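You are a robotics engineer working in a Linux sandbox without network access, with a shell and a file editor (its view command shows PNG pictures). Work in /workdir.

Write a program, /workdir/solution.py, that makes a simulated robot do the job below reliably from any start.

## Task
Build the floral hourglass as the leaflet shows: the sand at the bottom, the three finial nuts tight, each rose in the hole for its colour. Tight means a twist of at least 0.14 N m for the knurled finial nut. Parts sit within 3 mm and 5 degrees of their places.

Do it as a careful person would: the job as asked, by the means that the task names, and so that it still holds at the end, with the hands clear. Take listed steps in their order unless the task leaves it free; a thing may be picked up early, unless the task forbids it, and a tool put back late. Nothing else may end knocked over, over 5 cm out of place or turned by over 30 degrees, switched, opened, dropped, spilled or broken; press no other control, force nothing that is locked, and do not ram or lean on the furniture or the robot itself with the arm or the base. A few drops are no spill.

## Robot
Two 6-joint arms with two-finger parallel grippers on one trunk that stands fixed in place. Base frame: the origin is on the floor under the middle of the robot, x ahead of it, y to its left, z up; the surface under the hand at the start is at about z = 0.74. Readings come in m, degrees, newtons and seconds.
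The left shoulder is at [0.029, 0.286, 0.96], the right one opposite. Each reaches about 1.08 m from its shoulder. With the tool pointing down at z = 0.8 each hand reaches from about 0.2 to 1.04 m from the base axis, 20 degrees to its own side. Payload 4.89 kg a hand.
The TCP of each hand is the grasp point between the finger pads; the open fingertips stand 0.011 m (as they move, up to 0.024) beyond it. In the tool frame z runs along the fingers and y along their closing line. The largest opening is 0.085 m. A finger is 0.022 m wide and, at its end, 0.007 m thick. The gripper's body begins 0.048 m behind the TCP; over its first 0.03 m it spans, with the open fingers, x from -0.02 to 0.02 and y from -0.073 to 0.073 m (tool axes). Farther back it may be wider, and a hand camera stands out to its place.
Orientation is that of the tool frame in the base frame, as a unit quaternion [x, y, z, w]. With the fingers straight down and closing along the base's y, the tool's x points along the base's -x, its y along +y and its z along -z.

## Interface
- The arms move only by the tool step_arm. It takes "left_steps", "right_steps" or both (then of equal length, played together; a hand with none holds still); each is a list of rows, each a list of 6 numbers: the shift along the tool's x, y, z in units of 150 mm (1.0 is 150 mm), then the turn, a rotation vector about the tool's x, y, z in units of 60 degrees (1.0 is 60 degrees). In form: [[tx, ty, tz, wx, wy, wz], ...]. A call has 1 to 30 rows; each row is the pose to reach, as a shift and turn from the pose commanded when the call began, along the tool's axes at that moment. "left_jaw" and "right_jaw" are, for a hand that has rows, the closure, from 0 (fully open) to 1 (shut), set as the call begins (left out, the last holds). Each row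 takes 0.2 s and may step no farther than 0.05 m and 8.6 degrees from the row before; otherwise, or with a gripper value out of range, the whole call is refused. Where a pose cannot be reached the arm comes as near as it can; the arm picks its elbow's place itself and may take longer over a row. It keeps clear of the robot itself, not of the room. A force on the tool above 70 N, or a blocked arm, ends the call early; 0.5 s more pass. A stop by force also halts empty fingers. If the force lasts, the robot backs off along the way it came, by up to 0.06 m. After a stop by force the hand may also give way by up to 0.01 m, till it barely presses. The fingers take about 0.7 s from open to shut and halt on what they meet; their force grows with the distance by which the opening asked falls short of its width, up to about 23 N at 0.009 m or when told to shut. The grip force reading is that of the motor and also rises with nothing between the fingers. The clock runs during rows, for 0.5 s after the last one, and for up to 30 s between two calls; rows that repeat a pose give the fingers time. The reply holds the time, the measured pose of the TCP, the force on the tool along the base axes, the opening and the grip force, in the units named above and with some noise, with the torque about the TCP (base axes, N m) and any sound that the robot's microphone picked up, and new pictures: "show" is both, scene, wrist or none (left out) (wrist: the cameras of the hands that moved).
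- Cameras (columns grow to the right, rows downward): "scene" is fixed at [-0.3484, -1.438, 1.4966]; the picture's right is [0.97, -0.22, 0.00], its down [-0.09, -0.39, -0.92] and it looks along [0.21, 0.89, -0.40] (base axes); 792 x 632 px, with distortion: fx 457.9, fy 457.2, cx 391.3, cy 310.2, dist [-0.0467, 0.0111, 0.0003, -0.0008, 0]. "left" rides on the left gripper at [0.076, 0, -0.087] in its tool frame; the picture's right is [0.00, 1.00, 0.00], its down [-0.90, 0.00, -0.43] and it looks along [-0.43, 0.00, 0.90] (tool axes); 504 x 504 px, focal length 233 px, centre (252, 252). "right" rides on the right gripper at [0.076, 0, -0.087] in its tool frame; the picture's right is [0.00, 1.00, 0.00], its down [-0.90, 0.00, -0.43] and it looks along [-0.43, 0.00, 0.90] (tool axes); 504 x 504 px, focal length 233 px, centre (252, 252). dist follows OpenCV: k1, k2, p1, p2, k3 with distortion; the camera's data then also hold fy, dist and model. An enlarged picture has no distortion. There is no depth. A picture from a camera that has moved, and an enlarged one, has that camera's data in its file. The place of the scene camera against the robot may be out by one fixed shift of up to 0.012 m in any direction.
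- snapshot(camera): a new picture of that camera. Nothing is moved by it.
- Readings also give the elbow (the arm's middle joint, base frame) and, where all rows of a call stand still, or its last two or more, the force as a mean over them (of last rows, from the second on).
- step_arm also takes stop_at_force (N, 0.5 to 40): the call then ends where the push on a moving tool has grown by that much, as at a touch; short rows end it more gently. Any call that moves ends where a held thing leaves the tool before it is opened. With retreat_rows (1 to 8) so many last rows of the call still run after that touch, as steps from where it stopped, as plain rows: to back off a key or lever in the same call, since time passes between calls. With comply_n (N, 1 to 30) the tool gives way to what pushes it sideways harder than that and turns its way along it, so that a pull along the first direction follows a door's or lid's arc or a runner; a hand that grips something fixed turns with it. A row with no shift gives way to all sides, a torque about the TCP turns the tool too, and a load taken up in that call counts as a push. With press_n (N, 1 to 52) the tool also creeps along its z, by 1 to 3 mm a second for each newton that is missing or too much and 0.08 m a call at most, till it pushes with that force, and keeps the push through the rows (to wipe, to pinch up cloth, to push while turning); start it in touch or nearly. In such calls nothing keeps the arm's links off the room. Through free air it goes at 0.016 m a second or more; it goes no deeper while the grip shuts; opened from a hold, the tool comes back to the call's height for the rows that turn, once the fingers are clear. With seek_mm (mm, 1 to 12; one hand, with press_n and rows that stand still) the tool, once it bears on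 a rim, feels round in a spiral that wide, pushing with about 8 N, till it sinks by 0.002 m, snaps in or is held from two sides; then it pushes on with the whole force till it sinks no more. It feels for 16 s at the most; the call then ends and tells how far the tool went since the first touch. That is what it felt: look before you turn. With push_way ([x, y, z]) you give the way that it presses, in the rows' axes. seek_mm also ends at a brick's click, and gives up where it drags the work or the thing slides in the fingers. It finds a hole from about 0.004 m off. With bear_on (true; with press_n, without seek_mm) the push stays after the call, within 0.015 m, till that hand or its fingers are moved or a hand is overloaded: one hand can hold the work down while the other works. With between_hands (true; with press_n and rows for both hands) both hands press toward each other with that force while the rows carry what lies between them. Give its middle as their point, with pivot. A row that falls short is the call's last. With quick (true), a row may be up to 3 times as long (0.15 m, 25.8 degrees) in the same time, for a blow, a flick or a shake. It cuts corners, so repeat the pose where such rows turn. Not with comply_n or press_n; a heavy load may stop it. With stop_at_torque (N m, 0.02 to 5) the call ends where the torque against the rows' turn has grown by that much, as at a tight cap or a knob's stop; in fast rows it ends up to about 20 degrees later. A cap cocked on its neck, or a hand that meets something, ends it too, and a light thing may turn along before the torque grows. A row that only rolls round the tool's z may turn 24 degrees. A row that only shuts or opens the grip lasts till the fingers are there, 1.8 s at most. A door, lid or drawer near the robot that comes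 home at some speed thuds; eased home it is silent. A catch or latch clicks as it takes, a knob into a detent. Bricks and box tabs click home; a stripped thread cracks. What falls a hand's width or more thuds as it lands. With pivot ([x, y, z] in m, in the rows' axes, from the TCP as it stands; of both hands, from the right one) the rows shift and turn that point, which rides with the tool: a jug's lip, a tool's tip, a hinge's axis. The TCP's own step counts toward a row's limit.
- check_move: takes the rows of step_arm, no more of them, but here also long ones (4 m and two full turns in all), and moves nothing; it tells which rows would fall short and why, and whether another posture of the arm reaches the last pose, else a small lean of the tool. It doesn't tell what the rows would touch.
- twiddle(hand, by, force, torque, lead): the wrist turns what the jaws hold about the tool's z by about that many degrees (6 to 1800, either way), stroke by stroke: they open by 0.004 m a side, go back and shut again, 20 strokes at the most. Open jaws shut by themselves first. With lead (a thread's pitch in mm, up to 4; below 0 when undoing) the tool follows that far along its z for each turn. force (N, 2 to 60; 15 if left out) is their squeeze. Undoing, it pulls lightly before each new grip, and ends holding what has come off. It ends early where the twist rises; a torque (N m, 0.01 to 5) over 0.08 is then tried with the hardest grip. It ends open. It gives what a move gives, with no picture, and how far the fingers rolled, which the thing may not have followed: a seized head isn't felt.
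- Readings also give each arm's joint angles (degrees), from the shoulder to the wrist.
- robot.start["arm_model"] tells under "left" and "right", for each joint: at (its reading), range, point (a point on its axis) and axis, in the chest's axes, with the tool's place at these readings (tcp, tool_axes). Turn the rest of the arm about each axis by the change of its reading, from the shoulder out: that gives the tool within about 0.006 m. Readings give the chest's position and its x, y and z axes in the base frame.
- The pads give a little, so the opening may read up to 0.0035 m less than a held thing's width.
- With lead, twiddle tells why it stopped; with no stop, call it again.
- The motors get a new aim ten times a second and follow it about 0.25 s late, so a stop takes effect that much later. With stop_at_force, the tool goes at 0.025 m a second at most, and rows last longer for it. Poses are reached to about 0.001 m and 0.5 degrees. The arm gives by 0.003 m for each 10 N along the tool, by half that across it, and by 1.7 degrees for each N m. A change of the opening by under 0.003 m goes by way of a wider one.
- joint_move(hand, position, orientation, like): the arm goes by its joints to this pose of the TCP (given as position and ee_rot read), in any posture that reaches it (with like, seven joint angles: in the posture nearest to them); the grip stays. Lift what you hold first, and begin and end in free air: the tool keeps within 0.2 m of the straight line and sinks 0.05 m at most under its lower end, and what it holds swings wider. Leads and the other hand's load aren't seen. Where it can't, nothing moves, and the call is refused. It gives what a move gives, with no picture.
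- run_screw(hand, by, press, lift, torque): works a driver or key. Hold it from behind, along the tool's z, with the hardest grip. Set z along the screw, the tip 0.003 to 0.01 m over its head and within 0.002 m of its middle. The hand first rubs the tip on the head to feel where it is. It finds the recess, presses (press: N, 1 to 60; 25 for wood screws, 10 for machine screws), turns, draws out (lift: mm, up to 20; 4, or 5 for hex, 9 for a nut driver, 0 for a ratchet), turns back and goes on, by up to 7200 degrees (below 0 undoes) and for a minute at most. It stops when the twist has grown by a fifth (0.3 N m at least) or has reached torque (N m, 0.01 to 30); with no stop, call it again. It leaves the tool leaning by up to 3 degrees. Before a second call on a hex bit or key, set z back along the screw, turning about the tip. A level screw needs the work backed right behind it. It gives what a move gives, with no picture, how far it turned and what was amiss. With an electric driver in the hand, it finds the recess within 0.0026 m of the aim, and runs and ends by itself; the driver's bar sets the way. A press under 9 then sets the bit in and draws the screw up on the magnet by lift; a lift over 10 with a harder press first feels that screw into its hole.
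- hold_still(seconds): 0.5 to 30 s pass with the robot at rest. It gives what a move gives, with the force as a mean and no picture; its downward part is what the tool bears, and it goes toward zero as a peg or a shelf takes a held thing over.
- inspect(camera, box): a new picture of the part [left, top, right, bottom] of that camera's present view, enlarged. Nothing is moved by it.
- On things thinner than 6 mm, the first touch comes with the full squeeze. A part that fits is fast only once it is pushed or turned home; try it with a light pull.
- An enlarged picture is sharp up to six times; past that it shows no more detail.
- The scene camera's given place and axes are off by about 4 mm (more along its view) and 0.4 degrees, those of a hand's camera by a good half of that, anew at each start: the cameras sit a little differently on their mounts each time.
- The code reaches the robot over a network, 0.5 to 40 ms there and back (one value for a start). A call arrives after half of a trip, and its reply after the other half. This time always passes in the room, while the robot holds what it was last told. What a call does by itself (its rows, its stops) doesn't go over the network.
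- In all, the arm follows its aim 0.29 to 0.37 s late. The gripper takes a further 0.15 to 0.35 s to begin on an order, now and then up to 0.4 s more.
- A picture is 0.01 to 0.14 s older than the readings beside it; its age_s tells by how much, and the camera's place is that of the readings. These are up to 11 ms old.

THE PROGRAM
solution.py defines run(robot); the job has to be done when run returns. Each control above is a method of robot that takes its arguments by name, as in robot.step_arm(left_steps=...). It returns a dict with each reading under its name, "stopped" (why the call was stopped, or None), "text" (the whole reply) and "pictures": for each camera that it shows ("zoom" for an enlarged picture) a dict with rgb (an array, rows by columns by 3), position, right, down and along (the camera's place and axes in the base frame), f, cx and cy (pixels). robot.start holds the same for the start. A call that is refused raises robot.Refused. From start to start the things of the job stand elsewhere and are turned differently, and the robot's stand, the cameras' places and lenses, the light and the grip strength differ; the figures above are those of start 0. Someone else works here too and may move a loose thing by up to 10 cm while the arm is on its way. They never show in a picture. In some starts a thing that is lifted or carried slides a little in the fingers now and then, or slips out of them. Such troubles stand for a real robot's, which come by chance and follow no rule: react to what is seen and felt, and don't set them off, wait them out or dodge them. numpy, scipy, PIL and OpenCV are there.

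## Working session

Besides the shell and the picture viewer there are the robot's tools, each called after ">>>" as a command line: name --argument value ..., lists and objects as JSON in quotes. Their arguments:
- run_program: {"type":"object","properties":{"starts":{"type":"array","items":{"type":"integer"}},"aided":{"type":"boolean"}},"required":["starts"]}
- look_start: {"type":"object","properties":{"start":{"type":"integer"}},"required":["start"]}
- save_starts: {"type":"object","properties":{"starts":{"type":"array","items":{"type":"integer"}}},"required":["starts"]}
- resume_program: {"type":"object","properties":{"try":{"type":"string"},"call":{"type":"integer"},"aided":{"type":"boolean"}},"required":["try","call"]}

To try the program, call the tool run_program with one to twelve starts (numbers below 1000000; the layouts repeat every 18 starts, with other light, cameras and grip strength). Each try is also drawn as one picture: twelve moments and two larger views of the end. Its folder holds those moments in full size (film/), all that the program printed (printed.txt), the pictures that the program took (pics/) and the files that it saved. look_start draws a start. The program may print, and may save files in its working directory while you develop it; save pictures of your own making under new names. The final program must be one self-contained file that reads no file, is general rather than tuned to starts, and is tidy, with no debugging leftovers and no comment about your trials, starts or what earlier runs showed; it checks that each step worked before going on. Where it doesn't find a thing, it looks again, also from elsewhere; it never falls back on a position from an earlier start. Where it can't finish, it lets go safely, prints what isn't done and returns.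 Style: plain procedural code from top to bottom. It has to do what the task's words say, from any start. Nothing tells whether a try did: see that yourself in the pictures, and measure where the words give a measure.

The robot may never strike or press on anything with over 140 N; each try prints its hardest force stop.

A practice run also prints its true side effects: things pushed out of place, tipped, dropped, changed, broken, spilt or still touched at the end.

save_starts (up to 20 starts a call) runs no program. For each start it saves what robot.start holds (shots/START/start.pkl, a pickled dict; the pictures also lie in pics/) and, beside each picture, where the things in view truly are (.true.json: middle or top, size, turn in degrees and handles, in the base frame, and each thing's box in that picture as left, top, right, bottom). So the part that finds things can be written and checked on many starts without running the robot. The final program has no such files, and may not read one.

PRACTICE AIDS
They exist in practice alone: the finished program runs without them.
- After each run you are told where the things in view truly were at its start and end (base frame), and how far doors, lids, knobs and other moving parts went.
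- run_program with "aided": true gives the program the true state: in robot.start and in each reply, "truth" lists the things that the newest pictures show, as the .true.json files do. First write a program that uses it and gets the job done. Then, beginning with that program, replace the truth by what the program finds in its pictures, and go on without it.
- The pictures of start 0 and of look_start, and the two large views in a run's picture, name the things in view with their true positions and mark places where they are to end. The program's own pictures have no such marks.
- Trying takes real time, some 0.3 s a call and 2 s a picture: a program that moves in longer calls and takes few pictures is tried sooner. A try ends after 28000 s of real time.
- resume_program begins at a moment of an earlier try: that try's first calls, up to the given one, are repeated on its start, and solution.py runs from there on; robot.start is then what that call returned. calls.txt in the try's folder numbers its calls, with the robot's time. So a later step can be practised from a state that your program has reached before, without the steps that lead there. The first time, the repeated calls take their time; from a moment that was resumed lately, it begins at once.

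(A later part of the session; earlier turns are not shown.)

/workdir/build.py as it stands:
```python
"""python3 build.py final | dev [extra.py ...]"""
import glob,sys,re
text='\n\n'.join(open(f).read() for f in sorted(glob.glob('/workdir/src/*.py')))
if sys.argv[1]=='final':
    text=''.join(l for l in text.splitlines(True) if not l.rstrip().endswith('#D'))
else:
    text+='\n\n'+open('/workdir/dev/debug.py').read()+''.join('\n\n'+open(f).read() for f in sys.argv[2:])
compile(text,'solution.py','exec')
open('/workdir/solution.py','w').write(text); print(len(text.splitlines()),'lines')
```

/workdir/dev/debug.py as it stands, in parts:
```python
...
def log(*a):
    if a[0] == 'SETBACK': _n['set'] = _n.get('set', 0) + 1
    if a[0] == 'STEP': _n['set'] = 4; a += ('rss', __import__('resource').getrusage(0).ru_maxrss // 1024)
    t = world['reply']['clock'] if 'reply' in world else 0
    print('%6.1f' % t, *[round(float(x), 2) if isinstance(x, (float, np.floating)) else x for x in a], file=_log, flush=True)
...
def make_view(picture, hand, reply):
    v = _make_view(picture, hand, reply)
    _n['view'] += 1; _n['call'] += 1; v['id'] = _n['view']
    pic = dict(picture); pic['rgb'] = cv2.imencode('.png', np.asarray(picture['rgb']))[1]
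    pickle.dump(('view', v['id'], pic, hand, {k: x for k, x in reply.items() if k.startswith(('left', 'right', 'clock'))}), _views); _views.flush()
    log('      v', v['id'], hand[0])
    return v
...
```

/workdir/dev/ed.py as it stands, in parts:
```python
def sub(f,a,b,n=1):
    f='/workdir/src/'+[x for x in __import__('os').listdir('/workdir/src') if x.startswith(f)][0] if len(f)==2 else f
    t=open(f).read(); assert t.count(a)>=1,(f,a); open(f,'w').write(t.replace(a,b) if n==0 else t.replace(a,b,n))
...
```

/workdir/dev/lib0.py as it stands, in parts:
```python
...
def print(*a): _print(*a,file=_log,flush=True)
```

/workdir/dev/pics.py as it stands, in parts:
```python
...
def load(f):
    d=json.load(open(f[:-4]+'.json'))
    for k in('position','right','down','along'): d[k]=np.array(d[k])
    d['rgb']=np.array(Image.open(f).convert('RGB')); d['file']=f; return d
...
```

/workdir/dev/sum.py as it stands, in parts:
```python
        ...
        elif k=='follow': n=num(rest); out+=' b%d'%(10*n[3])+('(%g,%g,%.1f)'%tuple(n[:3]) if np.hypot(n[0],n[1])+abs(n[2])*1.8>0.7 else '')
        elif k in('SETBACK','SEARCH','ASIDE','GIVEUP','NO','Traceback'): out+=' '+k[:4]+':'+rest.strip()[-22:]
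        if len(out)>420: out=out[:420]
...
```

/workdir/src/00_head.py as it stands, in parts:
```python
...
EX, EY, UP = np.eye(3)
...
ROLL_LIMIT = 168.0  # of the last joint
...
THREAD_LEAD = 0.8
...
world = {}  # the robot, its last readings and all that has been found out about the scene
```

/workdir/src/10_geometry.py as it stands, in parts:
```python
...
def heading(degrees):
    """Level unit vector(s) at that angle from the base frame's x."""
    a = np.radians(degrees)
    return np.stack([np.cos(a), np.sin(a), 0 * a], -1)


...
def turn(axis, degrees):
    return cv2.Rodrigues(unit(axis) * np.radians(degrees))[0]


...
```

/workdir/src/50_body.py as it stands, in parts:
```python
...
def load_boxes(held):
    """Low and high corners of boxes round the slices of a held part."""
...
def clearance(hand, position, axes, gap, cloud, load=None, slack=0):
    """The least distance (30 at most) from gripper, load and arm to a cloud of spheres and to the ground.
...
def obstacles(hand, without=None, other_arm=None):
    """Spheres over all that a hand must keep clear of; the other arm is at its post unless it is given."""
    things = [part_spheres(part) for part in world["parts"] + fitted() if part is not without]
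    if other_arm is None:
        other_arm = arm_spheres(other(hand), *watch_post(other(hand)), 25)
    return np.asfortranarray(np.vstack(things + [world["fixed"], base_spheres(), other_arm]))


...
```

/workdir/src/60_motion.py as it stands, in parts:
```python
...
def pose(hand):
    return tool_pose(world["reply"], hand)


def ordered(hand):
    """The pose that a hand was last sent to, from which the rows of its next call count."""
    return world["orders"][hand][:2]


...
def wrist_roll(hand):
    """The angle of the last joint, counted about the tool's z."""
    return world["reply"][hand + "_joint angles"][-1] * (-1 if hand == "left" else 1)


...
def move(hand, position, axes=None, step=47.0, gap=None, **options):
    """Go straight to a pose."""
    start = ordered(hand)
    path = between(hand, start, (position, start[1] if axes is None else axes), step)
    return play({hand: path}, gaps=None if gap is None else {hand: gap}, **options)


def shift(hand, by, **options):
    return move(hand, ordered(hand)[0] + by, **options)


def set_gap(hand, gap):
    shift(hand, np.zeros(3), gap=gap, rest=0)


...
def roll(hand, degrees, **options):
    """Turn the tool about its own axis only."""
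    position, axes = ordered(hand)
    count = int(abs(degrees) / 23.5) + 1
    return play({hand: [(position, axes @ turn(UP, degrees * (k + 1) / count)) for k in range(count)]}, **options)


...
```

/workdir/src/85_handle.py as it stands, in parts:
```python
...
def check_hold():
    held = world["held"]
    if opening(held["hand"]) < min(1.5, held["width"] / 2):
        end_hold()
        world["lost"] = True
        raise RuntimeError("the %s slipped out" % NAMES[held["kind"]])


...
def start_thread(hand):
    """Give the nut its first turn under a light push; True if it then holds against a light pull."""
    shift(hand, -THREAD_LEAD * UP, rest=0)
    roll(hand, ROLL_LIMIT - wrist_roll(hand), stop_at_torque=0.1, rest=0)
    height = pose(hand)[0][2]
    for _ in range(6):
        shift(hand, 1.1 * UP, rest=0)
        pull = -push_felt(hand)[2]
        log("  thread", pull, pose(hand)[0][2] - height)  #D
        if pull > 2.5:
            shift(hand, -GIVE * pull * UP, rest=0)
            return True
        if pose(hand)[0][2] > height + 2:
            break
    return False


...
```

```bash
cd /workdir && cat src/10* src/20* src/30*
```

```text
# ---------------------------------------------------------------- geometry

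def vec(*values):
    return np.array(values, float)


def unit(v):
    return v / (length(v)[..., None] + 1e-12)


def length(v):
    return np.sqrt(np.einsum("...i,...i", v, v))


def cross(a, b):
    """For single vectors, where numpy's is slow."""
    return vec(a[1] * b[2] - a[2] * b[1], a[2] * b[0] - a[0] * b[2], a[0] * b[1] - a[1] * b[0])


def heading(degrees):
    """Level unit vector(s) at that angle from the base frame's x."""
    a = np.radians(degrees)
    return np.stack([np.cos(a), np.sin(a), 0 * a], -1)


def bearing(v):
    return np.degrees(np.arctan2(v[1], v[0]))


def turn(axis, degrees):
    return cv2.Rodrigues(unit(axis) * np.radians(degrees))[0]


def turn_by(rotation_vector):
    return cv2.Rodrigues(np.asarray(rotation_vector, float))[0]


def angle(a, b):
    return np.degrees(np.arccos(np.clip(unit(a) @ unit(b), -1, 1)))


def swing(a, b):
    """The shortest rotation that takes direction a to direction b."""
    normal = cross(a, b)
    return turn(normal if length(normal) > 1e-8 else across(a)[0], angle(a, b))


def across(axis):
    """Two unit vectors square to the axis and to each other."""
    first = EX if abs(axis[0]) < 0.8 else EY
    first = unit(first - axis * (first @ axis))
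    return first, cross(axis, first)


def wrap(degrees):
    return (degrees + 180) % 360 - 180


def rings(profile, centre, axis, count=48):
    """Points on the circles (place along the axis, radius) of a turned shape."""
    first, second = across(axis)
    a = np.arange(count) * 2 * np.pi / count
    spokes = np.outer(np.cos(a), first) + np.outer(np.sin(a), second)
    place, radius = np.asarray(profile, float).T[:, :, None, None]
    return (centre + place * axis + radius * spokes).reshape(-1, 3)


def grid(xs, ys, z):
    x, y = np.meshgrid(xs, ys, indexing="ij")
    return np.stack([x, y, np.full(x.shape, z)], -1).astype(float)


def stadium(count):
    """Points and outward normals of the marble base's outline, in its own frame."""
    straight, arc = 2 * BASE_STRAIGHT, np.pi * BASE_RADIUS
    run = (np.arange(count // 2) + 0.5) * (straight + arc) / (count // 2)
    normals = heading(np.degrees(np.maximum(run - straight, 0) / BASE_RADIUS))
    points = BASE_RADIUS * normals + np.outer(np.minimum(run, straight) - BASE_STRAIGHT, EY)
    return np.vstack([points, -points]), np.vstack([normals, -normals])


def on_base(points):
    """From the marble base's frame (origin in the middle of its top) to the robot's."""
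    return world["base"] + np.asarray(points, float) @ world["base_axes"].T


def from_base(points):
    return (points - world["base"]) @ world["base_axes"]


def on_site(points):
    """From the frame of the work place, which is where the base stood at first, to the robot's."""
    return world["site"] + np.asarray(points, float) @ world["site_axes"].T


def from_site(points):
    return (points - world["site"]) @ world["site_axes"]
# ---------------------------------------------------------------- pictures

def make_view(picture, hand, reply):
    """A picture as lightness, magenta and warmth, with its camera and where both grippers were."""
    rgb = cv2.GaussianBlur(np.asarray(picture["rgb"], np.float32), (0, 0), 0.7)
    u, _, v = np.linalg.svd([picture["right"], picture["down"], picture["along"]])
    view = {"image": np.log(rgb + 8) @ OPPONENT, "hand": hand, "fields": {},
            "red_clipped": (rgb[..., 0] > 249) & (rgb[..., 1] < 215),
            "given": (1000 * np.asarray(picture["position"], float), u @ v, picture["f"]),
            "middle": vec(picture["cx"], picture["cy"]) - 0.5,
            "grippers": [(*tool_pose(reply, h), 1000 * reply[h + "_finger_gap"]) for h in HANDS]}
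    view["rgb"] = picture["rgb"]  #D
    return aim(view)


def tool_pose(reply, hand):
    position = 1000 * np.array(reply[hand + "_position"]) + world["mount"][hand][7:]
    return position, Rotation.from_quat(reply[hand + "_ee_rot"]).as_matrix()


def aim(view):
    """Apply the camera's measured errors (shift, turn, focal scale, the arm's own offset) to a view."""
    eye, axes, focal = view["given"]
    error = world["mount"][view["hand"]]
    view["eye"] = eye + error[:3] @ axes + error[7:]
    view["axes"] = turn_by(error[3:6]).T @ axes
    view["focal"] = focal * (1 + error[6])
    return view


def project(view, points):
    local = (points - view["eye"]) @ view["axes"].T
    return view["middle"] + view["focal"] * local[..., :2] / np.maximum(local[..., 2:], 1)


def pixels_per_mm(view, point):
    return view["focal"] / np.maximum((point - view["eye"]) @ view["axes"][2], 1)


def rays(view, uv):
    local = (uv - view["middle"]) / view["focal"]
    return local @ view["axes"][:2] + view["axes"][2]


def in_frame(view, uv, margin=3):
    rows, columns = view["image"].shape[:2]
    return (uv > margin).all(-1) & (uv < vec(columns, rows) - 1 - margin).all(-1)


def sample(image, uv):
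    """Picture values at a two-dimensional array of pixel places."""
    return cv2.remap(image, np.ascontiguousarray(uv, np.float32), None, cv2.INTER_LINEAR,
                     borderMode=cv2.BORDER_REPLICATE)


def hidden(view, points):
    """Which points have a part of a gripper between them and the camera."""
    blocked = np.zeros(len(points), bool)
    for hand, (position, axes, gap) in zip(HANDS, view["grippers"]):
        low, high = gripper_boxes(gap)
        if hand == view["hand"]:
            low, high = low[:FINGER_BOXES], high[:FINGER_BOXES]
        eye = (view["eye"] - position) @ axes
        way = ((points - position) @ axes - eye)[:, None]
        way = np.where(np.abs(way) < 1e-6, 1e-6, way)
        a, b = (low - eye) / way, (high - eye) / way
        enter, leave = np.minimum(a, b).max(-1), np.maximum(a, b).min(-1)
        blocked |= ((enter < leave) & (enter < 1) & (leave > 0)).any(-1)
    return blocked


def ramp(x, zero, one):
    return np.clip((x - zero) / (one - zero), 0, 1)


def field(view, colour):
    """A picture that is about one higher on that colour than beside it."""
    if colour not in view["fields"]:
        light, magenta, warmth = np.moveaxis(view["image"] - world["cast"][view["hand"]], -1, 0)
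        value = COLOURS[colour](light, magenta, warmth)
        if colour in ("orange", "pink", "sleeve"):
            lost = np.float32(0.18) * view["red_clipped"]
            value = np.maximum(value, COLOURS[colour](light, magenta + lost, warmth + lost))
        view["fields"][colour] = np.ascontiguousarray(value, np.float32)
    return view["fields"][colour]


def find_edges(view, points, normals, colour, reach):
    """Along each normal, the offset in pixels to the edge of that colour, and how clear it is (0 to 1)."""
    uv = project(view, points)
    steps = np.arange(-reach - 4, reach + 5)
    line = uv[:, None] + steps[:, None] * normals[:, None]
    side = normals[:, None, ::-1] * vec(1, -1)
    values = sum(sample(view["image"], line + k * side) for k in (-1, 0, 1)) / 3
    values = np.dstack([np.exp((values[..., 0] - 5) * 0.8) / 0.8, values[..., 1:] * 1.5])
    slope = length(values[:, 4:-2] - values[:, 2:-4])
    level = sample(field(view, colour), line)
    drop = 1 if colour == "any" else np.clip(level[:, 1:-5] - level[:, 5:-1], 0, 0.6) / 0.6
    is_peak = (slope[:, 1:-1] >= slope[:, :-2]) & (slope[:, 1:-1] > slope[:, 2:])
    clear = (slope / (slope + 0.04) * drop)[:, 1:-1] * is_peak
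    best = np.argmax(clear * np.exp(-0.5 * (steps[4:-4] / reach) ** 2), 1)
    rows = np.arange(len(uv))
    before, peak, after = (slope[rows, best + k] for k in range(3))
    offset = best - reach + np.clip(0.5 * (after - before) / np.maximum(2 * peak - before - after, 1e-6), -1, 1)
    return offset, clear[rows, best] * in_frame(view, uv + offset[:, None] * normals)


def pull_directions(view, points, normals):
    """How each point's picture moves along its normal (pixels) when the point moves (mm)."""
    local = (points - view["eye"]) @ view["axes"].T
    depth = local[:, 2:]
    inward = -(normals * local[:, :2]).sum(1, keepdims=True) / depth
    return view["focal"] / depth * np.hstack([normals, inward]) @ view["axes"]


def outline(view, corners, count):
    """Evenly spaced points on the silhouette of a convex body, with their outward normals in the picture."""
    uv = project(view, corners)
    order = cv2.convexHull(uv.astype(np.float32), returnPoints=False)[:, 0]
    order = np.append(order, order[0])
    sides = np.diff(uv[order], axis=0)
    run = np.append(0, np.cumsum(length(sides) + 1e-9))
    at = (np.arange(count) + 0.5) * run[-1] / count
    k = np.searchsorted(run, at) - 1
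    share = ((at - run[k]) / (run[k + 1] - run[k]))[:, None]
    points = corners[order[k]] * (1 - share) + corners[order[k + 1]] * share
    return points, unit(sides[k, ::-1] * vec(1, -1))


def visible(view, edges):
    """Of edges (points, normals, colour), the stretches inside the picture and not behind a gripper."""
    points = np.vstack([edge[0] for edge in edges])
    keep = in_frame(view, project(view, points), 6) & ~hidden(view, points)
    keeps = np.split(keep, np.cumsum([len(edge[0]) for edge in edges]))
    return [(p[k], n[k], colour) for (p, n, colour), k in zip(edges, keeps) if k.any()]
# ---------------------------------------------------------------- the marble base and the cameras' errors

def flatten(view, image, plane):
    """The picture laid onto a grid of points, and where it holds."""
    uv = project(view, plane)
    return sample(image, uv), in_frame(view, uv) & (uv[..., 1] < view["middle"][1] + FREE_VIEW * view["focal"])


def spot_base(views):
    """Find the bright oblong outline of the base anywhere on the table."""
    cell = 3.0
    plane = grid(np.arange(200, 1050, cell), np.arange(-600, 600, cell), TABLE_Z + BOARD_THICK + BASE_THICK)
    slopes, count = np.zeros((2, *plane.shape[:2]), np.float32), 0
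    for view in views:
        light, valid = flatten(view, field(view, "light"), plane)
        slope = np.array(np.gradient(cv2.GaussianBlur(light, (0, 0), 1.2)))
        slopes += valid * slope / (np.hypot(*slope) + 0.02)
        count = count + valid
    slopes /= np.maximum(count, 1)
    points, normals = stadium(200)
    best = 0.45
    for yaw in range(-90, 90, 3):
        axes = turn(UP, yaw)
        i, j = np.round(points @ axes.T / cell).astype(int).T[:2] + 50
        score = 0
        for k in range(2):
            kernel = np.zeros((101, 101), np.float32)
            np.add.at(kernel, (i, j), -(normals @ axes.T)[:, k] / len(points))
            score = score + cv2.filter2D(slopes[k], -1, kernel, borderType=cv2.BORDER_CONSTANT)
        if score.max() > best:
            best = score.max()
            place_base(plane.reshape(-1, 3)[score.argmax()], axes)
    log("base", best, world.get("base"))  #D
    return best > 0.45


def measure_cast(views):
    """Each camera's colour cast, from the board round the base."""
    points, normals = stadium(100)
    around = on_base(points + vec(22, 30, 38)[:, None, None] * normals - BASE_THICK * UP)
    for hand in HANDS:
        found = [flatten(view, view["image"], around) for view in views if view["hand"] == hand]
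        values = np.vstack([value[valid] for value, valid in found])
        if len(values):
            world["cast"][hand] = np.median(values, 0)


def base_edges(view, fine):
    """The base's edges as a view should show them: (points, normals, colour) for each."""
    edges = [(*outline(view, on_base(stadium(160)[0] - BASE_BEVEL * UP), 120), "light")]
    if fine:
        for eyelet in EYELETS:
            edges.append((*outline(view, on_base(rings([(0, EYELET_HOLE)], eyelet, UP)), 16), "dark"))
        for rod in RODS:
            points, normals = outline(view, on_base(rings([(0, ROD_RADIUS), (ROD_TOP, ROD_RADIUS)], rod, UP)), 60)
            height = from_base(points)[:, 2]
            keep = (height > 10) & (height < ROD_TOP - 10)
            edges.append((points[keep], normals[keep], "warm"))
    held = [carried(world["held"], *pose(world["held"]["hand"]))] if "held" in world else []
    for part in fitted() + held:
        points, normals = outline(view, hull_points(part), 24)
        cover = points + 2 * unit(points - part["centre"]), normals
        edges = [outside_of(view, edge, cover) for edge in edges]
    return visible(view, edges)


def fit_base(views, cameras_too=False):
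    """Fit the base's place, and perhaps both cameras' mounting errors, to its edges; the share that agrees."""
    spread = np.r_[50, 50, 1, vec(2, *MOUNT_SPREAD, *MOUNT_SPREAD) * (1 if cameras_too else 1e-4)]
    total = np.zeros(24)
    for reach in (20, 14, 8, 6, 4, 3, 2, 2, 2):
        normal_matrix, pull, agree = np.diag(spread ** -2.0), -total / spread ** 2, [0]
        for view in views:
            for points, normals, colour in base_edges(view, reach < 8):
                offset, clear = find_edges(view, points, normals, colour, reach)
                way = pull_directions(view, points, normals)
                first = 4 + 10 * HANDS.index(view["hand"])
                rows = np.zeros((len(points), 24))
                rows[:, [0, 1, 3]] = way
                rows[:, 2] = np.cross(points - world["base"], way)[:, 2]
                rows[:, first:first + 3] = -way @ view["axes"].T
                rows[:, first + 3:first + 6] = -np.cross(points - view["eye"], way) @ view["axes"].T
                rows[:, first + 6] = ((project(view, points) - view["middle"]) * normals).sum(1)
                rows[:, first + 7:first + 10] = -way
                weight = clear / (1 + (offset / (0.25 * reach)) ** 2) ** 2 / (0.25 * reach) ** 2
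                normal_matrix += rows.T @ (rows * weight[:, None])
                pull += rows.T @ (offset * weight)
                agree.extend((clear > 0.2) & (np.abs(offset) < 1.2))
        step = np.linalg.solve(normal_matrix, pull)
        total += step
        place_base(world["base"] + step[[0, 1, 3]], turn_by(step[2] * UP) @ world["base_axes"])
        for k, hand in enumerate(HANDS):
            world["mount"][hand] = world["mount"][hand] + step[4 + 10 * k:14 + 10 * k]
        for view in views:
            aim(view)
    if cameras_too: log("calibrated", np.mean(agree), world["base"], bearing(world["base_axes"][:, 0]), [world["mount"][h] * [1, 1, 1, 57, 57, 57, 100, 1, 1, 1] for h in HANDS])  #D
    return np.mean(agree)


def place_base(origin, axes):
    world.update(base=origin, base_axes=axes)
    for seat in world["seats"]:
        seat["centre"] = on_base(seat["place"])


def follow_base(views):
    """Keep track of the base, which may get pushed; False if the views do not show it near its place."""
    origin, axes, eyelets = world["base"], world["base_axes"], on_base(EYELETS)
    share = fit_base(views)
    log("  follow", (world["base"] - origin)[:2], bearing((axes.T @ world["base_axes"])[:, 0]), share, [v["id"] for v in views[:2]])  #D
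    if share < 0.4 or length(on_base(EYELETS) - eyelets).max() < 0.8:
        place_base(origin, axes)
    return share >= 0.4
```

```bash
cd /workdir && cat src/40* src/45*
```

```text
# ---------------------------------------------------------------- fitting a part to pictures

def make_part(kind, centre, tilt=0, side=0):
    """A part whose axis (the last of its axes) leans by `tilt` toward the bearing `side`."""
    return {"kind": kind, "centre": centre, "axes": turn(UP, side) @ turn(EY, tilt)}


def axis_of(part):
    return part["axes"][:, 2]


def body(kind):
    """The profile of all of a part that can be touched."""
    return BODIES.get(kind) or sum(sorted(profile for _, profile in SHAPES[kind]), [])


def hull_points(part):
    return rings(body(part["kind"]), part["centre"], axis_of(part), 24)


def outside_of(view, edge, front):
    """The stretch of an edge that a view shows outside another, closed one."""
    points, normals, colour = edge
    keep = ((project(view, points)[:, None] - project(view, front[0])) * front[1]).sum(-1).max(1) > 0
    return points[keep], normals[keep], colour


def part_edges(view, part, count=40):
    """The edges that a view should show of a part: (points, normals, colour) for each."""
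    kind, centre, axis = part["kind"], part["centre"], axis_of(part)
    facing = unit(view["eye"] - centre) @ axis
    pieces = sorted(SHAPES[kind], key=lambda piece: -facing * piece[1][0][0])
    if part.get("planted"):
        pieces = [piece for piece in pieces if piece[0] != "stem"]
    if kind in ROUNDISH and "hand" in part:
        pieces = [("any", profile) for _, profile in pieces]
    edges = [(*outline(view, rings(profile, centre, axis), count), colour) for colour, profile in pieces]
    if len(edges) == 2:
        front, back = edges
        edges = [outside_of(view, front, back) if kind == "nut" else front, outside_of(view, back, front)]
    marks = [(*outline(view, rings([(place, radius)], centre, axis), count // 2), colour)
             for place, radius, colour, limit in MARKS.get(kind, ()) if facing / limit > 1]
    if kind in ROSES:
        for k, edge in enumerate(edges):
            points, normals, colour = outside_of(view, edge, marks[0]) if marks else edge
            place = (points - centre) @ axis
            keep = place < -9 if colour == "stem" else place > -3
            edges[k] = points[keep], normals[keep], colour
    if part.get("holes"):
        for rod in RODS:
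            hole = rings([(PLATE_TOP, PLATE_HOLE)], centre + part["axes"] @ rod, axis)
            marks.append((*outline(view, hole, count // 2), "dark"))
    return visible(view, edges + marks)


def agreement(views, part, shifts, band):
    """How well the views show the part (1 at best) at each shift: its colour just inside its edges, not outside."""
    scores = []
    for view in views:
        edges = part_edges(view, part)
        count = sum(len(edge[0]) for edge in edges)
        if count < 12:
            continue
        scale = pixels_per_mm(view, part["centre"])
        moved = (project(view, part["centre"] + shifts) - project(view, part["centre"]))[:, None]
        total = 0
        for points, normals, colour in edges:
            width = min(band, 1.8) if colour in ("stem", "dark") else max(band, 1.5 * ROUGHNESS.get(colour, 0))
            uv, out = project(view, points) + moved, normals * max(width * scale, 1.8)
            drop = sample(field(view, colour), uv - out) - sample(field(view, colour), uv + out)
            total = total + np.clip(np.abs(drop) if colour == "any" else drop, -1, 1).sum(1)
        scores.append(total / (count + 8))
    return np.mean(scores, 0) if scores else np.zeros(len(shifts))


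def refine(views, part, reach, place_spread=(5, 5, 5), turn_spread=(10, 10, 10), frame=np.eye(3)):
    """Move a part onto the edges in the views. The spreads say how far it may be off along and about `frame`."""
    stiffness = np.zeros((6, 6))
    stiffness[:3, :3] = frame @ np.diag(np.asarray(place_spread, float) ** -2) @ frame.T
    stiffness[3:, 3:] = frame @ np.diag(np.radians(turn_spread) ** -2) @ frame.T
    total = np.zeros(6)
    for span in np.geomspace(reach, 0.6, 6):
        normal_matrix, pull = stiffness.copy(), -stiffness @ total
        for view in views:
            scale = pixels_per_mm(view, part["centre"])
            for points, normals, colour in part_edges(view, part, 60):
                pixels = int(max(2, scale * max(span, 1.5 * ROUGHNESS.get(colour, 0))) + 0.5)
                offset, clear = find_edges(view, points, normals, colour, pixels)
                way = pull_directions(view, points, normals)
                rows = np.hstack([way, np.cross(points - part["centre"], way)])
                weight = clear / (1 + (offset / (0.6 * pixels)) ** 2) ** 2 / (0.6 * pixels) ** 2
                normal_matrix += rows.T @ (rows * weight[:, None])
                pull += rows.T @ (offset * weight)
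        step = np.linalg.solve(normal_matrix, pull)
        total += step
        part = dict(part, centre=part["centre"] + step[:3], axes=turn_by(step[3:]) @ part["axes"])
    return dict(part, score=quality(views, part))


def quality(views, part):
    """How sure it is that the part is there (1 at best): clear edges right on its outline and its colour within."""
    scores = []
    for view in views:
        scale, hits = pixels_per_mm(view, part["centre"]), []
        for points, normals, colour in part_edges(view, part):
            slack = 0.9 + scale * ROUGHNESS.get(colour, 0.35)
            offset, clear = find_edges(view, points, normals, colour, int(1.5 * slack + 1))
            hits.extend(ramp(clear, 0.1, 0.4) / (1 + (offset / slack) ** 4))
        if len(hits) >= 12:
            profile = coloured_piece(part["kind"])
            rim = outline(view, rings(profile, part["centre"], axis_of(part)), 20)[0]
            inside = np.vstack([rim + share * (rim.mean(0) - rim) for share in (0.3, 0.5)])
            inside = inside[in_frame(view, project(view, inside)) & ~hidden(view, inside)]
            colour = sample(field(view, part["kind"]), project(view, inside)[None]).mean() if len(inside) > 3 else 0.4
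            if part["kind"] in ROUNDISH and "hand" in part:
                colour = max(colour, 0.4)
            scores.append(np.sum(hits) / (len(hits) + 3) * ramp(colour, 0.1, 0.5))
    return float(np.average(sorted(scores), weights=np.linspace(1, 2, len(scores)))) if scores else 0.0


def coloured_piece(kind):
    return SHAPES[kind][-1 if kind == "plate" else 0][1]


def shift_grid(reach, step, heights=(0,)):
    run = np.arange(-reach, reach + step / 2, step)
    return np.vstack([grid(run, run, z).reshape(-1, 3) for z in heights])


def best_guess(views, guesses, shifts, band):
    """Of several guesses at a part, each at all shifts, the one that the views show best."""
    scores = np.array([agreement(views, guess, shifts, band) for guess in guesses])
    k, j = np.unravel_index(scores.argmax(), scores.shape)
    return dict(guesses[k], centre=guesses[k]["centre"] + shifts[j], score=scores[k, j])


def turn_to_holes(views, plate):
    """Turn the plate about its axis until its three holes are where the views show them."""
    guesses = [dict(plate, holes=True, axes=plate["axes"] @ turn(UP, a)) for a in range(-60, 60, 3)]
    return refine(views, best_guess(views, guesses, np.zeros((1, 3)), 2), 2, turn_spread=(0.3, 0.3, 10))


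def fit_resting(views, kind, spot):
    """The best fit of a part that rests with the middle of its coloured piece near a spot, or None."""
    views = [view for view in views if in_frame(view, project(view, spot), 10) and not hidden(view, spot[None])[0]]
    if len(views) < 2:
        return None
    views = sorted(views, key=lambda view: angle(view["eye"] - spot, UP))[:6]
    middle = np.mean(coloured_piece(kind), 0)[0]
    shifts = shift_grid(12, 2, (-4, 0, 4, 10) if kind in ("cup", "plate") else (-4, 0, 4))
    fits = []
    for tilt in RESTING_TILTS.get(kind, (0,)):
        guesses = []
        for side in range(0, 180 if kind in REVERSIBLE else 360, 15) if tilt % 180 else (0,):
            guess = make_part(kind, spot, tilt, side)
            lift = ground(spot[None])[0] - hull_points(guess)[:, 2].min()
            guesses.append(dict(guess, centre=spot - middle * axis_of(guess) * vec(1, 1, 0) + lift * UP))
        guess = best_guess(views[:4], guesses, shifts, 2.2)
        if guess["score"] > 0.25:
            fit = refine(views, guess, 4, turn_spread=(10, 10, 10) if tilt % 180 else (0.3, 0.3, 1))
            fits.append(as_resting(turn_to_holes(views, fit) if kind == "plate" else fit))
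    return max(fits, key=lambda fit: fit["score"], default=None)


def roll_about(views, part):
    """Fits of a roundish part that lies on its side; only a fine search tells which way it points."""
    shifts = shift_grid(4, 0.8, (-5, -2.5, 0, 2.5))
    guesses = [best_guess(views, [make_part(part["kind"], part["centre"], tilt, side)], shifts, 0.7)
               for tilt in RESTING_TILTS[part["kind"]][1:] for side in range(0, 360, 15)]
    return [as_resting(refine(views, guess, 1.2)) for guess in sorted(guesses, key=lambda each: -each["score"])[:8]]


def floating(part):
    """How far a part floats over the ground or its stand (below zero: sinks in), with some slack at edges."""
    points = hull_points(part)
    outward = 3 * unit((points - part["centre"]) * vec(1, 1, 0))
    heights = [(points[:, 2] - ground(points + k * outward)).min() for k in (-1, 1)]
    return min(max(heights), 0) + max(min(heights) - STANDS.get(part["kind"], 0), 0)


def as_resting(part):
    """Mark a fit down where it floats over the ground or sinks into it, and a little where it lies askew."""
    askew = part["kind"] in ROUNDISH and abs(axis_of(part)[2]) < 0.95
    return dict(part, score=part["score"] * (1 - 0.5 * ramp(abs(floating(part)), 2.5, 10)) - 0.08 * askew)


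def likely_spots(views, kind, plane):
    """Places over a grid of ground points where the views agree on a part's look, the likeliest first."""
    radius = np.max(coloured_piece(kind), 0)[1] / CELL
    best = 0
    for height in SPOT_HEIGHTS.get(kind, (12,)):
        total, count = 0, 0
        for view in views:
            value, valid = flatten(view, field(view, kind), plane + height * UP)
            if kind == "bead":
                light = flatten(view, field(view, "light"), plane + height * UP)[0]
                spot = roundness(-light / 1.5, 0, 5 / CELL) if height > 12 else roundness(light, 0.6 * radius, 1.2 * radius)
                value = spot * ramp(cv2.blur(value, (9, 9)), 0.2, 0.5)
            total, count = total + value * valid, count + valid
        best = np.maximum(best, total / np.maximum(count, 2))
    best = cv2.GaussianBlur(best, (0, 0), 0.5 if kind == "bead" else radius / 2.5)
    peaks = (best == ndimage.maximum_filter(best, int(max(1.5 * radius, 7)) | 1)) & (best > 0.35)
    labels, count = ndimage.label(peaks)
    cells = [tuple(np.round(cell).astype(int)) for cell in ndimage.center_of_mass(peaks, labels, range(1, count + 1))]
    return [plane[cell] + 12 * UP for cell in sorted(cells, key=lambda cell: -best[cell])]


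def roundness(image, inner, outer):
    """For each pixel, whether the picture is higher at the inner radius than at the outer on all sides (1 if so)."""
    drops = []
    for x, y, _ in heading(np.arange(0, 360, 45.0)):
        inside, outside = (np.roll(image, (round(x * r), round(y * r)), (0, 1)) for r in (inner, outer))
        drops.append(np.clip(inside - outside, 0, 1))
    return (np.min(drops, 0) + np.mean(drops, 0) ** 3) / 2
# ---------------------------------------------------------------- the scene

def ground(points):
    """The height of the table, the board or the marble base under each point."""
    local = from_base(points)
    on_marble = np.hypot(local[..., 0], np.maximum(np.abs(local[..., 1]) - BASE_STRAIGHT, 0)) < BASE_RADIUS + 1
    local, (low, high) = from_site(points)[..., :2], world["board"]
    on_board = ((local > low) & (local < high)).all(-1)
    return world["base"][2] - np.where(on_marble, 0, np.where(on_board, BASE_THICK, BASE_THICK + BOARD_THICK))


def ground_grid(low, high):
    """Points on the ground over a rectangle of the work place."""
    plane = on_site(grid(np.arange(low[0], high[0], CELL), np.arange(low[1], high[1], CELL), 0))
    plane[..., 2] = ground(plane)
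    return plane


def find_board(views):
    """The rectangle of the board under the base: where its warm rim ends on each side."""
    runs = np.arange(-300, 300, CELL), np.arange(-600, 600, CELL)
    total, count = 0, 0
    for view in views:
        value, valid = flatten(view, field(view, "warm"), on_site(grid(*runs, -BASE_THICK)))
        total = total + valid * np.clip(np.gradient(cv2.GaussianBlur(value, (0, 0), 1)), -0.3, 0.3)
        count = count + valid
    slope = total / np.maximum(count, 2)
    slopes = np.median(slope[0][:, np.abs(runs[1]) < 300], 1), np.median(slope[1][np.abs(runs[0]) < 100], 0)
    world["board"] = np.array([[run[np.argmax(-side * rise * (side * run > own + 15))] for run, rise, own
                                in zip(runs, slopes, (BASE_RADIUS, BASE_STRAIGHT + BASE_RADIUS))] for side in (-1, 1)])
    log("board", world["board"].ravel())  #D


def raised_points(triple):
    """Points above the table on which three neighbouring views agree, by trying one height after another."""
    first, view, last = triple
    rows = int(view["middle"][1] + FREE_VIEW * view["focal"])
    way = rays(view, np.dstack(np.meshgrid(np.arange(view["image"].shape[1]), np.arange(rows))))
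    way /= -way[..., 2:]
    details = []
    for each in triple:
        light = cv2.GaussianBlur(each["image"][..., 0], (0, 0), 0.6)
        details.append(np.tanh((light - cv2.GaussianBlur(light, (0, 0), 2)) / 0.1))
    own = details[1][:rows]
    table = world["base"][2] - BASE_THICK - BOARD_THICK
    drops = 1 / np.linspace(1 / (view["eye"][2] - table + 900), 1 / 140, 170)
    corners = way[[0, 0, -1, -1], [0, -1, -1, 0]]
    energy = cv2.blur(own ** 2, (5, 5)) + 1e-6
    costs = np.zeros((len(drops), *own.shape), np.uint8)
    for k, drop in enumerate(drops):
        points, cost = view["eye"] + drop * corners, 0
        for each, detail in ((first, details[0]), (last, details[2])):
            warp = cv2.getPerspectiveTransform(*(np.float32(project(v, points)) for v in (each, view)))
            seen = cv2.warpPerspective(detail[:rows], warp, own.shape[::-1], borderValue=2)
            cost = cost + cv2.blur((seen - own) ** 2, (5, 5))
        costs[k] = np.clip(200 * cost / energy, 1, 255)
    best, least = costs.argmin(0), costs.min(0)
    for k in range(len(drops)):
        costs[k][np.abs(best - k) < 5] = 255
    sure = (energy > 0.02) & (least < 100) & (least < 0.45 * costs.min(0))
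    points = view["eye"] + (way * drops[best][..., None])[sure]
    return points[points[:, 2] > table + 22]


def clusters(points, link, least):
    """The groups of at least so many points that hang together by steps no longer than `link`."""
    tree = cKDTree(points)
    groups = connected_components(tree.sparse_distance_matrix(tree, link))[1]
    return [points[groups == k] for k in np.flatnonzero(np.bincount(groups) >= least)]


def rim_round(points):
    """Points along the rectangle that fits round some points best, each as high as the nearest one on its border."""
    def depth(axes):
        local = (points @ axes)[:, :2]
        return np.minimum(local - local.min(0), local.max(0) - local).min(1)

    axes = max((turn(UP, a) for a in range(-45, 45)), key=lambda each: np.exp(-depth(each) / 6).sum())
    local = (points @ axes)[depth(axes) < 12]
    box = grid(*(np.linspace(run.min() + 3, run.max() - 3, int(np.ptp(run) / 9) + 2) for run in local.T[:2]), 0)
    rim = np.vstack([box[0], box[-1], box[:, 0], box[:, -1]])
    rim[:, 2] = local[cdist(rim[:, :2], local[:, :2]).argmin(1), 2]
    return rim @ axes.T


def find_surroundings(triples):
    """Columns of spheres under all that is tall and large round the board."""
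    points = np.vstack([raised_points(triple) for triple in triples])
    points = points[ground(points) < world["base"][2] - BASE_THICK - 1]
    known = np.vstack([part_spheres(part) for part in world["parts"]] + [np.zeros((1, 4))])
    points = points[cKDTree(known[:, :3]).query(points)[0] > 14]
    points = points[cKDTree(points).query_ball_point(points, 7, return_length=True) >= 10]
    if not len(points):
        return np.zeros((0, 4))
    cells, index = np.unique(np.round(points / 9).astype(int), axis=0, return_inverse=True)
    points = np.column_stack([ndimage.mean(points[:, k], index.ravel(), range(len(cells))) for k in range(3)])
    points = np.vstack(clusters(points, 22, 6) + [points[:1]])
    points = np.vstack([points[:0]] + [np.vstack([thing, rim_round(thing)]) for thing in clusters(points, 50, 30)])
    below = np.vstack([points - drop * UP for drop in (15, 30, 45, 60)])
    below = below[np.unique(np.round(below / 15), axis=0, return_index=True)[1]]
    return spheres(np.vstack([points, below[below[:, 2] > ground(below)]]), 5)


def board_spheres():
    """Spheres along the board's edges and over the stands on it."""
    low, high = world["board"]
    board = grid(np.linspace(low[0], high[0], 50), np.linspace(low[1], high[1], 140), -BASE_THICK)
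    found = [spheres(on_site(np.vstack([board[0], board[-1], board[:, 0], board[:, -1]])), -1.5)]
    for part in world["parts"]:
        if part["kind"] in STANDS:
            top = body(part["kind"])[0][0]
            found.append(spheres(rings([(top, r) for r in (8, 15, 22)], part["centre"], UP, 24), 0))
    return np.vstack(found)


def base_spheres():
    """Spheres along the base's rods, ring and edges."""
    rods = [rod + np.outer(np.arange(ROD_TOP - ROD_RADIUS, 0, -4), UP) for rod in RODS]
    edges = [stadium(120)[0] - drop * UP for drop in (0, 8, 16)] + [rings([(9, 29), (9, 26), (4, 29)], 0, UP, 36)]
    return np.vstack([spheres(on_base(np.vstack(rods)), ROD_RADIUS), spheres(on_base(np.vstack(edges)), -1.5)])


def fitted():
    """The parts that are in their seats."""
    return [make_part(seat["kind"], seat["centre"]) for seat in world["seats"] if seat["done"]]


@functools.lru_cache
def surface(kind):
    """Points all over a part, in its own frame."""
    profile = np.array(body(kind), float)
    profile = np.vstack([profile[0] * (1, 0), profile, profile[-1] * (1, 0)])
    run = np.append(0, np.cumsum(length(np.diff(profile, axis=0))))
    spacing = 7 if profile[:, 1].max() > 22 else 4.5
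    at = np.union1d(np.arange(0, run[-1], spacing), run if len(run) < 13 else run[[1, -2]])
    circles = zip(np.interp(at, run, profile[:, 0]), np.interp(at, run, profile[:, 1]))
    return np.vstack([rings([c], np.zeros(3), UP, int(6.3 * c[1] / spacing) + 1) for c in circles])


def part_spheres(part):
    if part["kind"] in ("pin", "stub"):
        foot = vec(*part["centre"][:2], world["base"][2] - BASE_THICK)
        return spheres(foot + np.outer([2, 5, 8, 11], UP), 2.5)
    return spheres(part["centre"] + surface(part["kind"]) @ part["axes"].T, 0.3)


def overlap(a, b):
    """Whether two fits take up the same room."""
    for one, two in ((a, b), (b, a)):
        middle = one["centre"] + np.mean(coloured_piece(one["kind"]), 0)[0] * axis_of(one)
        local = (middle - two["centre"]) @ two["axes"]
        place, radius = np.array(body(two["kind"])).T
        reach = radius.max() if two["kind"] == "plate" else np.interp(local[2], place, radius)
        if place[0] - 12 < local[2] < place[-1] + 5 and length(local[:2]) < reach + 1:
            return True
    return False


def spot_parts(views, kinds, low, high):
    """All fair fits of these kinds within a rectangle of the work place, the best first."""
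    plane = ground_grid(low, high)
    fits = []
    for kind in kinds:
        for view in views:
            view["fields"].clear()
        taken = world["parts"] + fitted() + [fit for fit in fits if fit["score"] > 0.7]
        spots = [spot for spot in likely_spots(views, kind, plane)
                 if not any(overlap(make_part("stub", spot), part) for part in taken)]
        if kind not in JOB_KINDS:
            spots = [spot for spot in spots if np.abs(from_base(spot)[2] - 12 + BASE_THICK) < 1
                     and np.ptp(ground(spot + shift_grid(8, 16))) < 1]
        for spot in spots[:2 * COUNTS[kind] + 5]:
            fit = fit_resting(views, kind, spot)
            if fit and fit["score"] > (0.33 if kind in JOB_KINDS else 0.55):
                fits.append(fit)
    return sorted(fits, key=lambda fit: -fit["score"] - (fit["kind"] not in ("pin", "stub")))


def take_stock(fits):
    """Add the best fits to the list of parts, as long as some of their kind are unaccounted for."""
    for fit in fits:
        known = world["parts"] + fitted()
        in_tower = length(from_base(fit["centre"])[:2]) < 52 and fit["score"] < 0.6
        in_eyelet = cdist([from_base(fit["centre"])[:2]], EYELETS[:, :2]).min() < 4 and fit["score"] < 0.6
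        if sum(part["kind"] == fit["kind"] for part in known) < COUNTS[fit["kind"]] \
                and not in_tower and not in_eyelet and not any(overlap(fit, part) for part in known):
            world["parts"].append(fit)
            log("  found", desc(fit))  #D
```

```bash
cd /workdir && for f in $(grep -l "slipped out\|left the tool" runs/0[12]*/log.txt); do echo == $f; awk '/gripped/{g=$0; gl=last} / \. /{last=$0} /left the tool/{print substr(gl,1,75); print substr($0,1,80) " ... " substr($0, index($0,"stopped"),22)} /SETBACK.*slipped/{print "   " substr(g,1,8) substr(last,1,70) $0}' $f; done; python3 dev/sum.py 019_start36 | grep nut; for r in runs/020_*; do echo $r $(python3 dev/sum.py $(basename $r) | grep -o " h([^)]*)" | tr -d '\n'); done
```

```text
== runs/016_start12/log.txt
 897.8       . 559 r 1 {'right_jaw': 1.0} [509.4 -86.6 780.3] F [-0.2, 0.6,
 924.5       . 579 r 14 {} [657.2 -88.5 936.2] F [-0.6, 1.1, 0.2] Tz -0.05 gap 0 ... stopped in row 3 (righ
    897.8   933.6       . 581 r 8 {} [657.2 -89.  948.3] F [-1.0, -0.9, 0.4] Tz - 933.6 SETBACK the nut slipped out
== runs/016_start17/log.txt
 714.2       . 487 r 1 {'right_jaw': 1.0} [ 522.6 -232.4  780.3] F [-0.2, 0
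 739.8       . 507 r 14 {} [606.2 -10.6 936.5] F [-0.2, 0.2, 0.4] Tz -0.03 gap 0 ... stopped in row 4 (righ
    714.2   748.0       . 509 r 4 {} [605.2 -11.1 948.3] F [0.1, -0.3, -0.4] Tz 0 748.0 SETBACK the nut slipped out
== runs/019_start36/log.txt
 659.7       . 471 r 1 {'right_jaw': 1.0} [ 593.7 -228.4  778.4] F [-0.2, 1
 662.3       . 473 r 3 {} [ 594.4 -228.8  813.6] F [0.8, -0.1, -0.9] Tz 0.03 gap ... stopped in row 3 (righ
    659.7   662.3       . 473 r 3 {} [ 594.4 -228.8  813.6] F [0.8, -0.1, -0.9] T 662.3 SETBACK the nut slipped out
== runs/019_start42/log.txt
  88.0       . 68 l 1 {'left_jaw': 1.0} [758.6 161.2 848. ] F [-1.0, -0.7, 
  91.5       . 70 l 3 {} [758.2 161.3 902.5] F [0.0, 0.4, -0.2] Tz 0.01 gap 0.0  ... stopped in row 3 (left
     88.0    91.5       . 70 l 3 {} [758.2 161.3 902.5] F [0.0, 0.4, -0.2] Tz 0.0  91.5 SETBACK the glass slipped out
== runs/020_start64/log.txt
 720.5       . 499 r 1 {'right_jaw': 1.0} [ 266.4 -145.7  769.8] F [-0.1, -
 725.1       . 502 r 20 {} [ 281.  -136.3  916.4] F [-0.5, -0.1, -0.1] Tz -0.07  ... stopped in row 6 (righ
 720.5       . 499 r 1 {'right_jaw': 1.0} [ 266.4 -145.7  769.8] F [-0.1, -
 725.1 SETBACK the right arm was stopped on its way: stopped in row 6 (right han ... stopped on its way: st
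    720.5   725.1       . 502 r 20 {} [ 281.  -136.3  916.4] F [-0.5, -0.1, -0.1] 725.1 SETBACK the nut slipped out
   1043.7  1046.5       . 678 r 3 {} [ 477.5 -295.   833.9] F [-0.4, -0.1, 0.0] T1046.5 SETBACK the nut slipped out
== runs/020_start71/log.txt
   1009.4  1012.1       . 653 r 3 {} [ 600.4 -516.1  822.4] F [0.4, 0.8, 0.0] Tz 1012.1 SETBACK the pink rose slipped out
 518 nut [t0 .88 r-2] h766 b9 F5 th2.13 th5.93/4/4/3/2/1 tw0.6:8! s77 F5@441
 646 nut [t0 .89 r-2] SETB:the nut slipped out SEAR: b8 [t0 .88 r-2] h555 b9 F10(-0,2) F8 h465 b9 F11 F11 F11 F11(-1,2) F7 th3.81/5/5/4/4/3 tw2.9:0! s77 F5@568
 852 nut [t0 .93 r-3] h76 b9(-0.5,-0.8,0.2) F8 h757 b9 F9 F7 th0.44 th0.07 th0.46 F9 F9 h76 b9 F6 th0.46 th0.26 F8 F9 F10 F8 F10 F9 F10 F10 SETB:the nut does not go in [t0 .91 r-3] h664 b9(-0.4,-0.2,-0.2) F11 h664 b9 F12 F12 F12 F7 th4.06/6/6/5/4/3 tw2.5:1! s77 F5@813
runs/020_start54
runs/020_start56 h(-2,0,3|2)
runs/020_start62
runs/020_start63
runs/020_start64 h(1,0,3|12) h(-2,0,3|2)
runs/020_start65
runs/020_start66
runs/020_start68
runs/020_start69
runs/020_start70 h(3,-0,-0|2)
runs/020_start71 h(2,1,2|1)
```

```bash
cd /workdir && cat dev/ed.py truthsum.py && cat > /tmp/e1.py <<'EOF'
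exec(open('/workdir/dev/ed.py').read())
sub('85','''    """Give the nut its first turn under a light push; True if it then holds against a light pull."""
    shift(hand, -THREAD_LEAD * UP, rest=0)
    roll(hand, ROLL_LIMIT - wrist_roll(hand), stop_at_torque=0.1, rest=0)
    height''','''    """Give the nut its first turn under a light push; True if it runs freely and then holds against a light pull."""
    shift(hand, -THREAD_LEAD * UP, rest=0)
    start = wrist_roll(hand)
    if not roll(hand, ROLL_LIMIT - start, stop_at_torque=0.1, rest=0):
        roll(hand, start - wrist_roll(hand), rest=0)
        return False
    height''')
EOF
python3 /tmp/e1.py; grep -h -B7 " thread " runs/019_*/log.txt runs/020_*/log.txt | grep stop_at_torque | grep -c stopped;  grep -h -B7 " thread " runs/019_*/log.txt runs/020_*/log.txt | grep -c stop_at_torque; python3 -c "
import json,glob
f=sorted(glob.glob('/workdir/shots/0/**/*.true.json',recursive=True)); print(f)
for g in f:
  d=json.load(open(g)); d=d if isinstance(d,list) else d.get('things',d)
  print([x for x in d if 'nut' in str(x)][:1])"
```

```text
def sub(f,a,b,n=1):
    f='/workdir/src/'+[x for x in __import__('os').listdir('/workdir/src') if x.startswith(f)][0] if len(f)==2 else f
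    t=open(f).read(); assert t.count(a)>=1,(f,a); open(f,'w').write(t.replace(a,b) if n==0 else t.replace(a,b,n))
def put(f,name,text):
    """replace a whole function"""
    import re,os
    f='/workdir/src/'+[x for x in os.listdir('/workdir/src') if x.startswith(f)][0]
    t=open(f).read(); i=t.index('def %s('%name); m=re.search(r'\n\n\n(?=def |# -|@)',t[i:]); j=i+m.end() if m else len(t)
    text=text.strip('\n')
    t=t[:i]+(text+('\n\n\n' if m else '\n') if text else '')+t[j:]
    open(f,'w').write(t.rstrip('\n')+'\n')
import json,sys,pickle
def truth(s):
    T={}
    for c in ['scene','left','right']:
        for t in json.load(open(f'shots/{s}/pics/000_{c}.true.json'))['things']:
            T[(t['name'],tuple(t.get('centre',t.get('top'))))]=t
    return [T[k] for k in sorted(T)]
if __name__=='__main__':
  for s in map(int,sys.argv[1:]):
    print('START',s)
    last=None
    for t in truth(s):
        n=t['name'].split(); n=n[0][:2]+n[-1][:3]
        if n!=last: print(' |',n,end=' ')
        last=n
        print('(%d,%d,%d t%d)'%(*[round(1000*x) for x in t['centre']],t['tilt']),end='')
    print()
0
69
['/workdir/shots/0/pics/000_left.true.json', '/workdir/shots/0/pics/000_right.true.json', '/workdir/shots/0/pics/000_scene.true.json']
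[]
[]
[]
```

```bash
cd /workdir && cat > dev/x_fault.py <<'EOF'
CAP = 3600
_pick = pick
_rng = {}
_truth = {}
def pick(part, views, plan):
    _pick(part, views, plan)
    rng = _rng.setdefault('r', np.random.default_rng(int(abs(part['centre'][0]) * 1000)))
    step = sum(s['done'] for s in world['seats'])
    p = {'glass': .9, 'cup': .9, 'plate': .9, 'sleeve': .5, 'bead': .6, 'nut': .5}.get(part['kind'], .3)
    if step in _rng: return
    _rng[step] = 1
    if rng.random() > p: return
    held = world['held']; hand = held['hand']
    up = rng.choice([-20, 0, 0, 30, 70]); side = heading(rng.uniform(0, 360)) * max(up, 0) / 4
    position, axes = ordered(hand)
    goal = position + up * UP + side, turn(heading(rng.uniform(0, 360)), rng.uniform(0, 6)) @ axes
    if clearance(hand, *goal, held['width'] + 6, obstacles(hand), load_boxes(held)) > 5:
        move(hand, *goal, rest=0)
    set_gap(hand, min(held['width'] + 6, 85)); set_gap(hand, 0)
    log('DROP', part['kind'], up, pose(hand)[0])
    check_hold()
_picture = picture
def picture(hand, box=None):
    robot = world["robot"]
    r = robot.snapshot(camera=hand) if box is None else robot.inspect(camera=hand, box=[int(x) for x in box])
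    for t in r.get('truth') or []:
        _truth[(t['name'][-12:], tuple(np.round(np.array(t.get('centre', t.get('top'))) * 1000).astype(int).tolist()), round(t.get('tilt', -1)))] = 1
    return make_view(r['pictures'][hand if box is None else 'zoom'], hand, world["reply"])
_search = search
def search():
    _truth.clear(); _search(); log('TRUTH', sorted(_truth))
EOF
sed -i "s/elif k in('SETBACK'/elif k=='DROP': out+=' DROP'+w[3]\n        elif k=='SETBACK' and 'slipped' in l or k=='SEARCH': out+=' '+k[:3]\n        elif k in('SETBACK'/" dev/sum.py
cat >> dev/x_fault.py <<'EOF'
_print = print
def print(*a, **k):
    if 'file' in k or a[0] != 'Trying again:': _print(*a, **k)
EOF
python3 build.py dev dev/x_fault.py
```

```text
2034 lines
```

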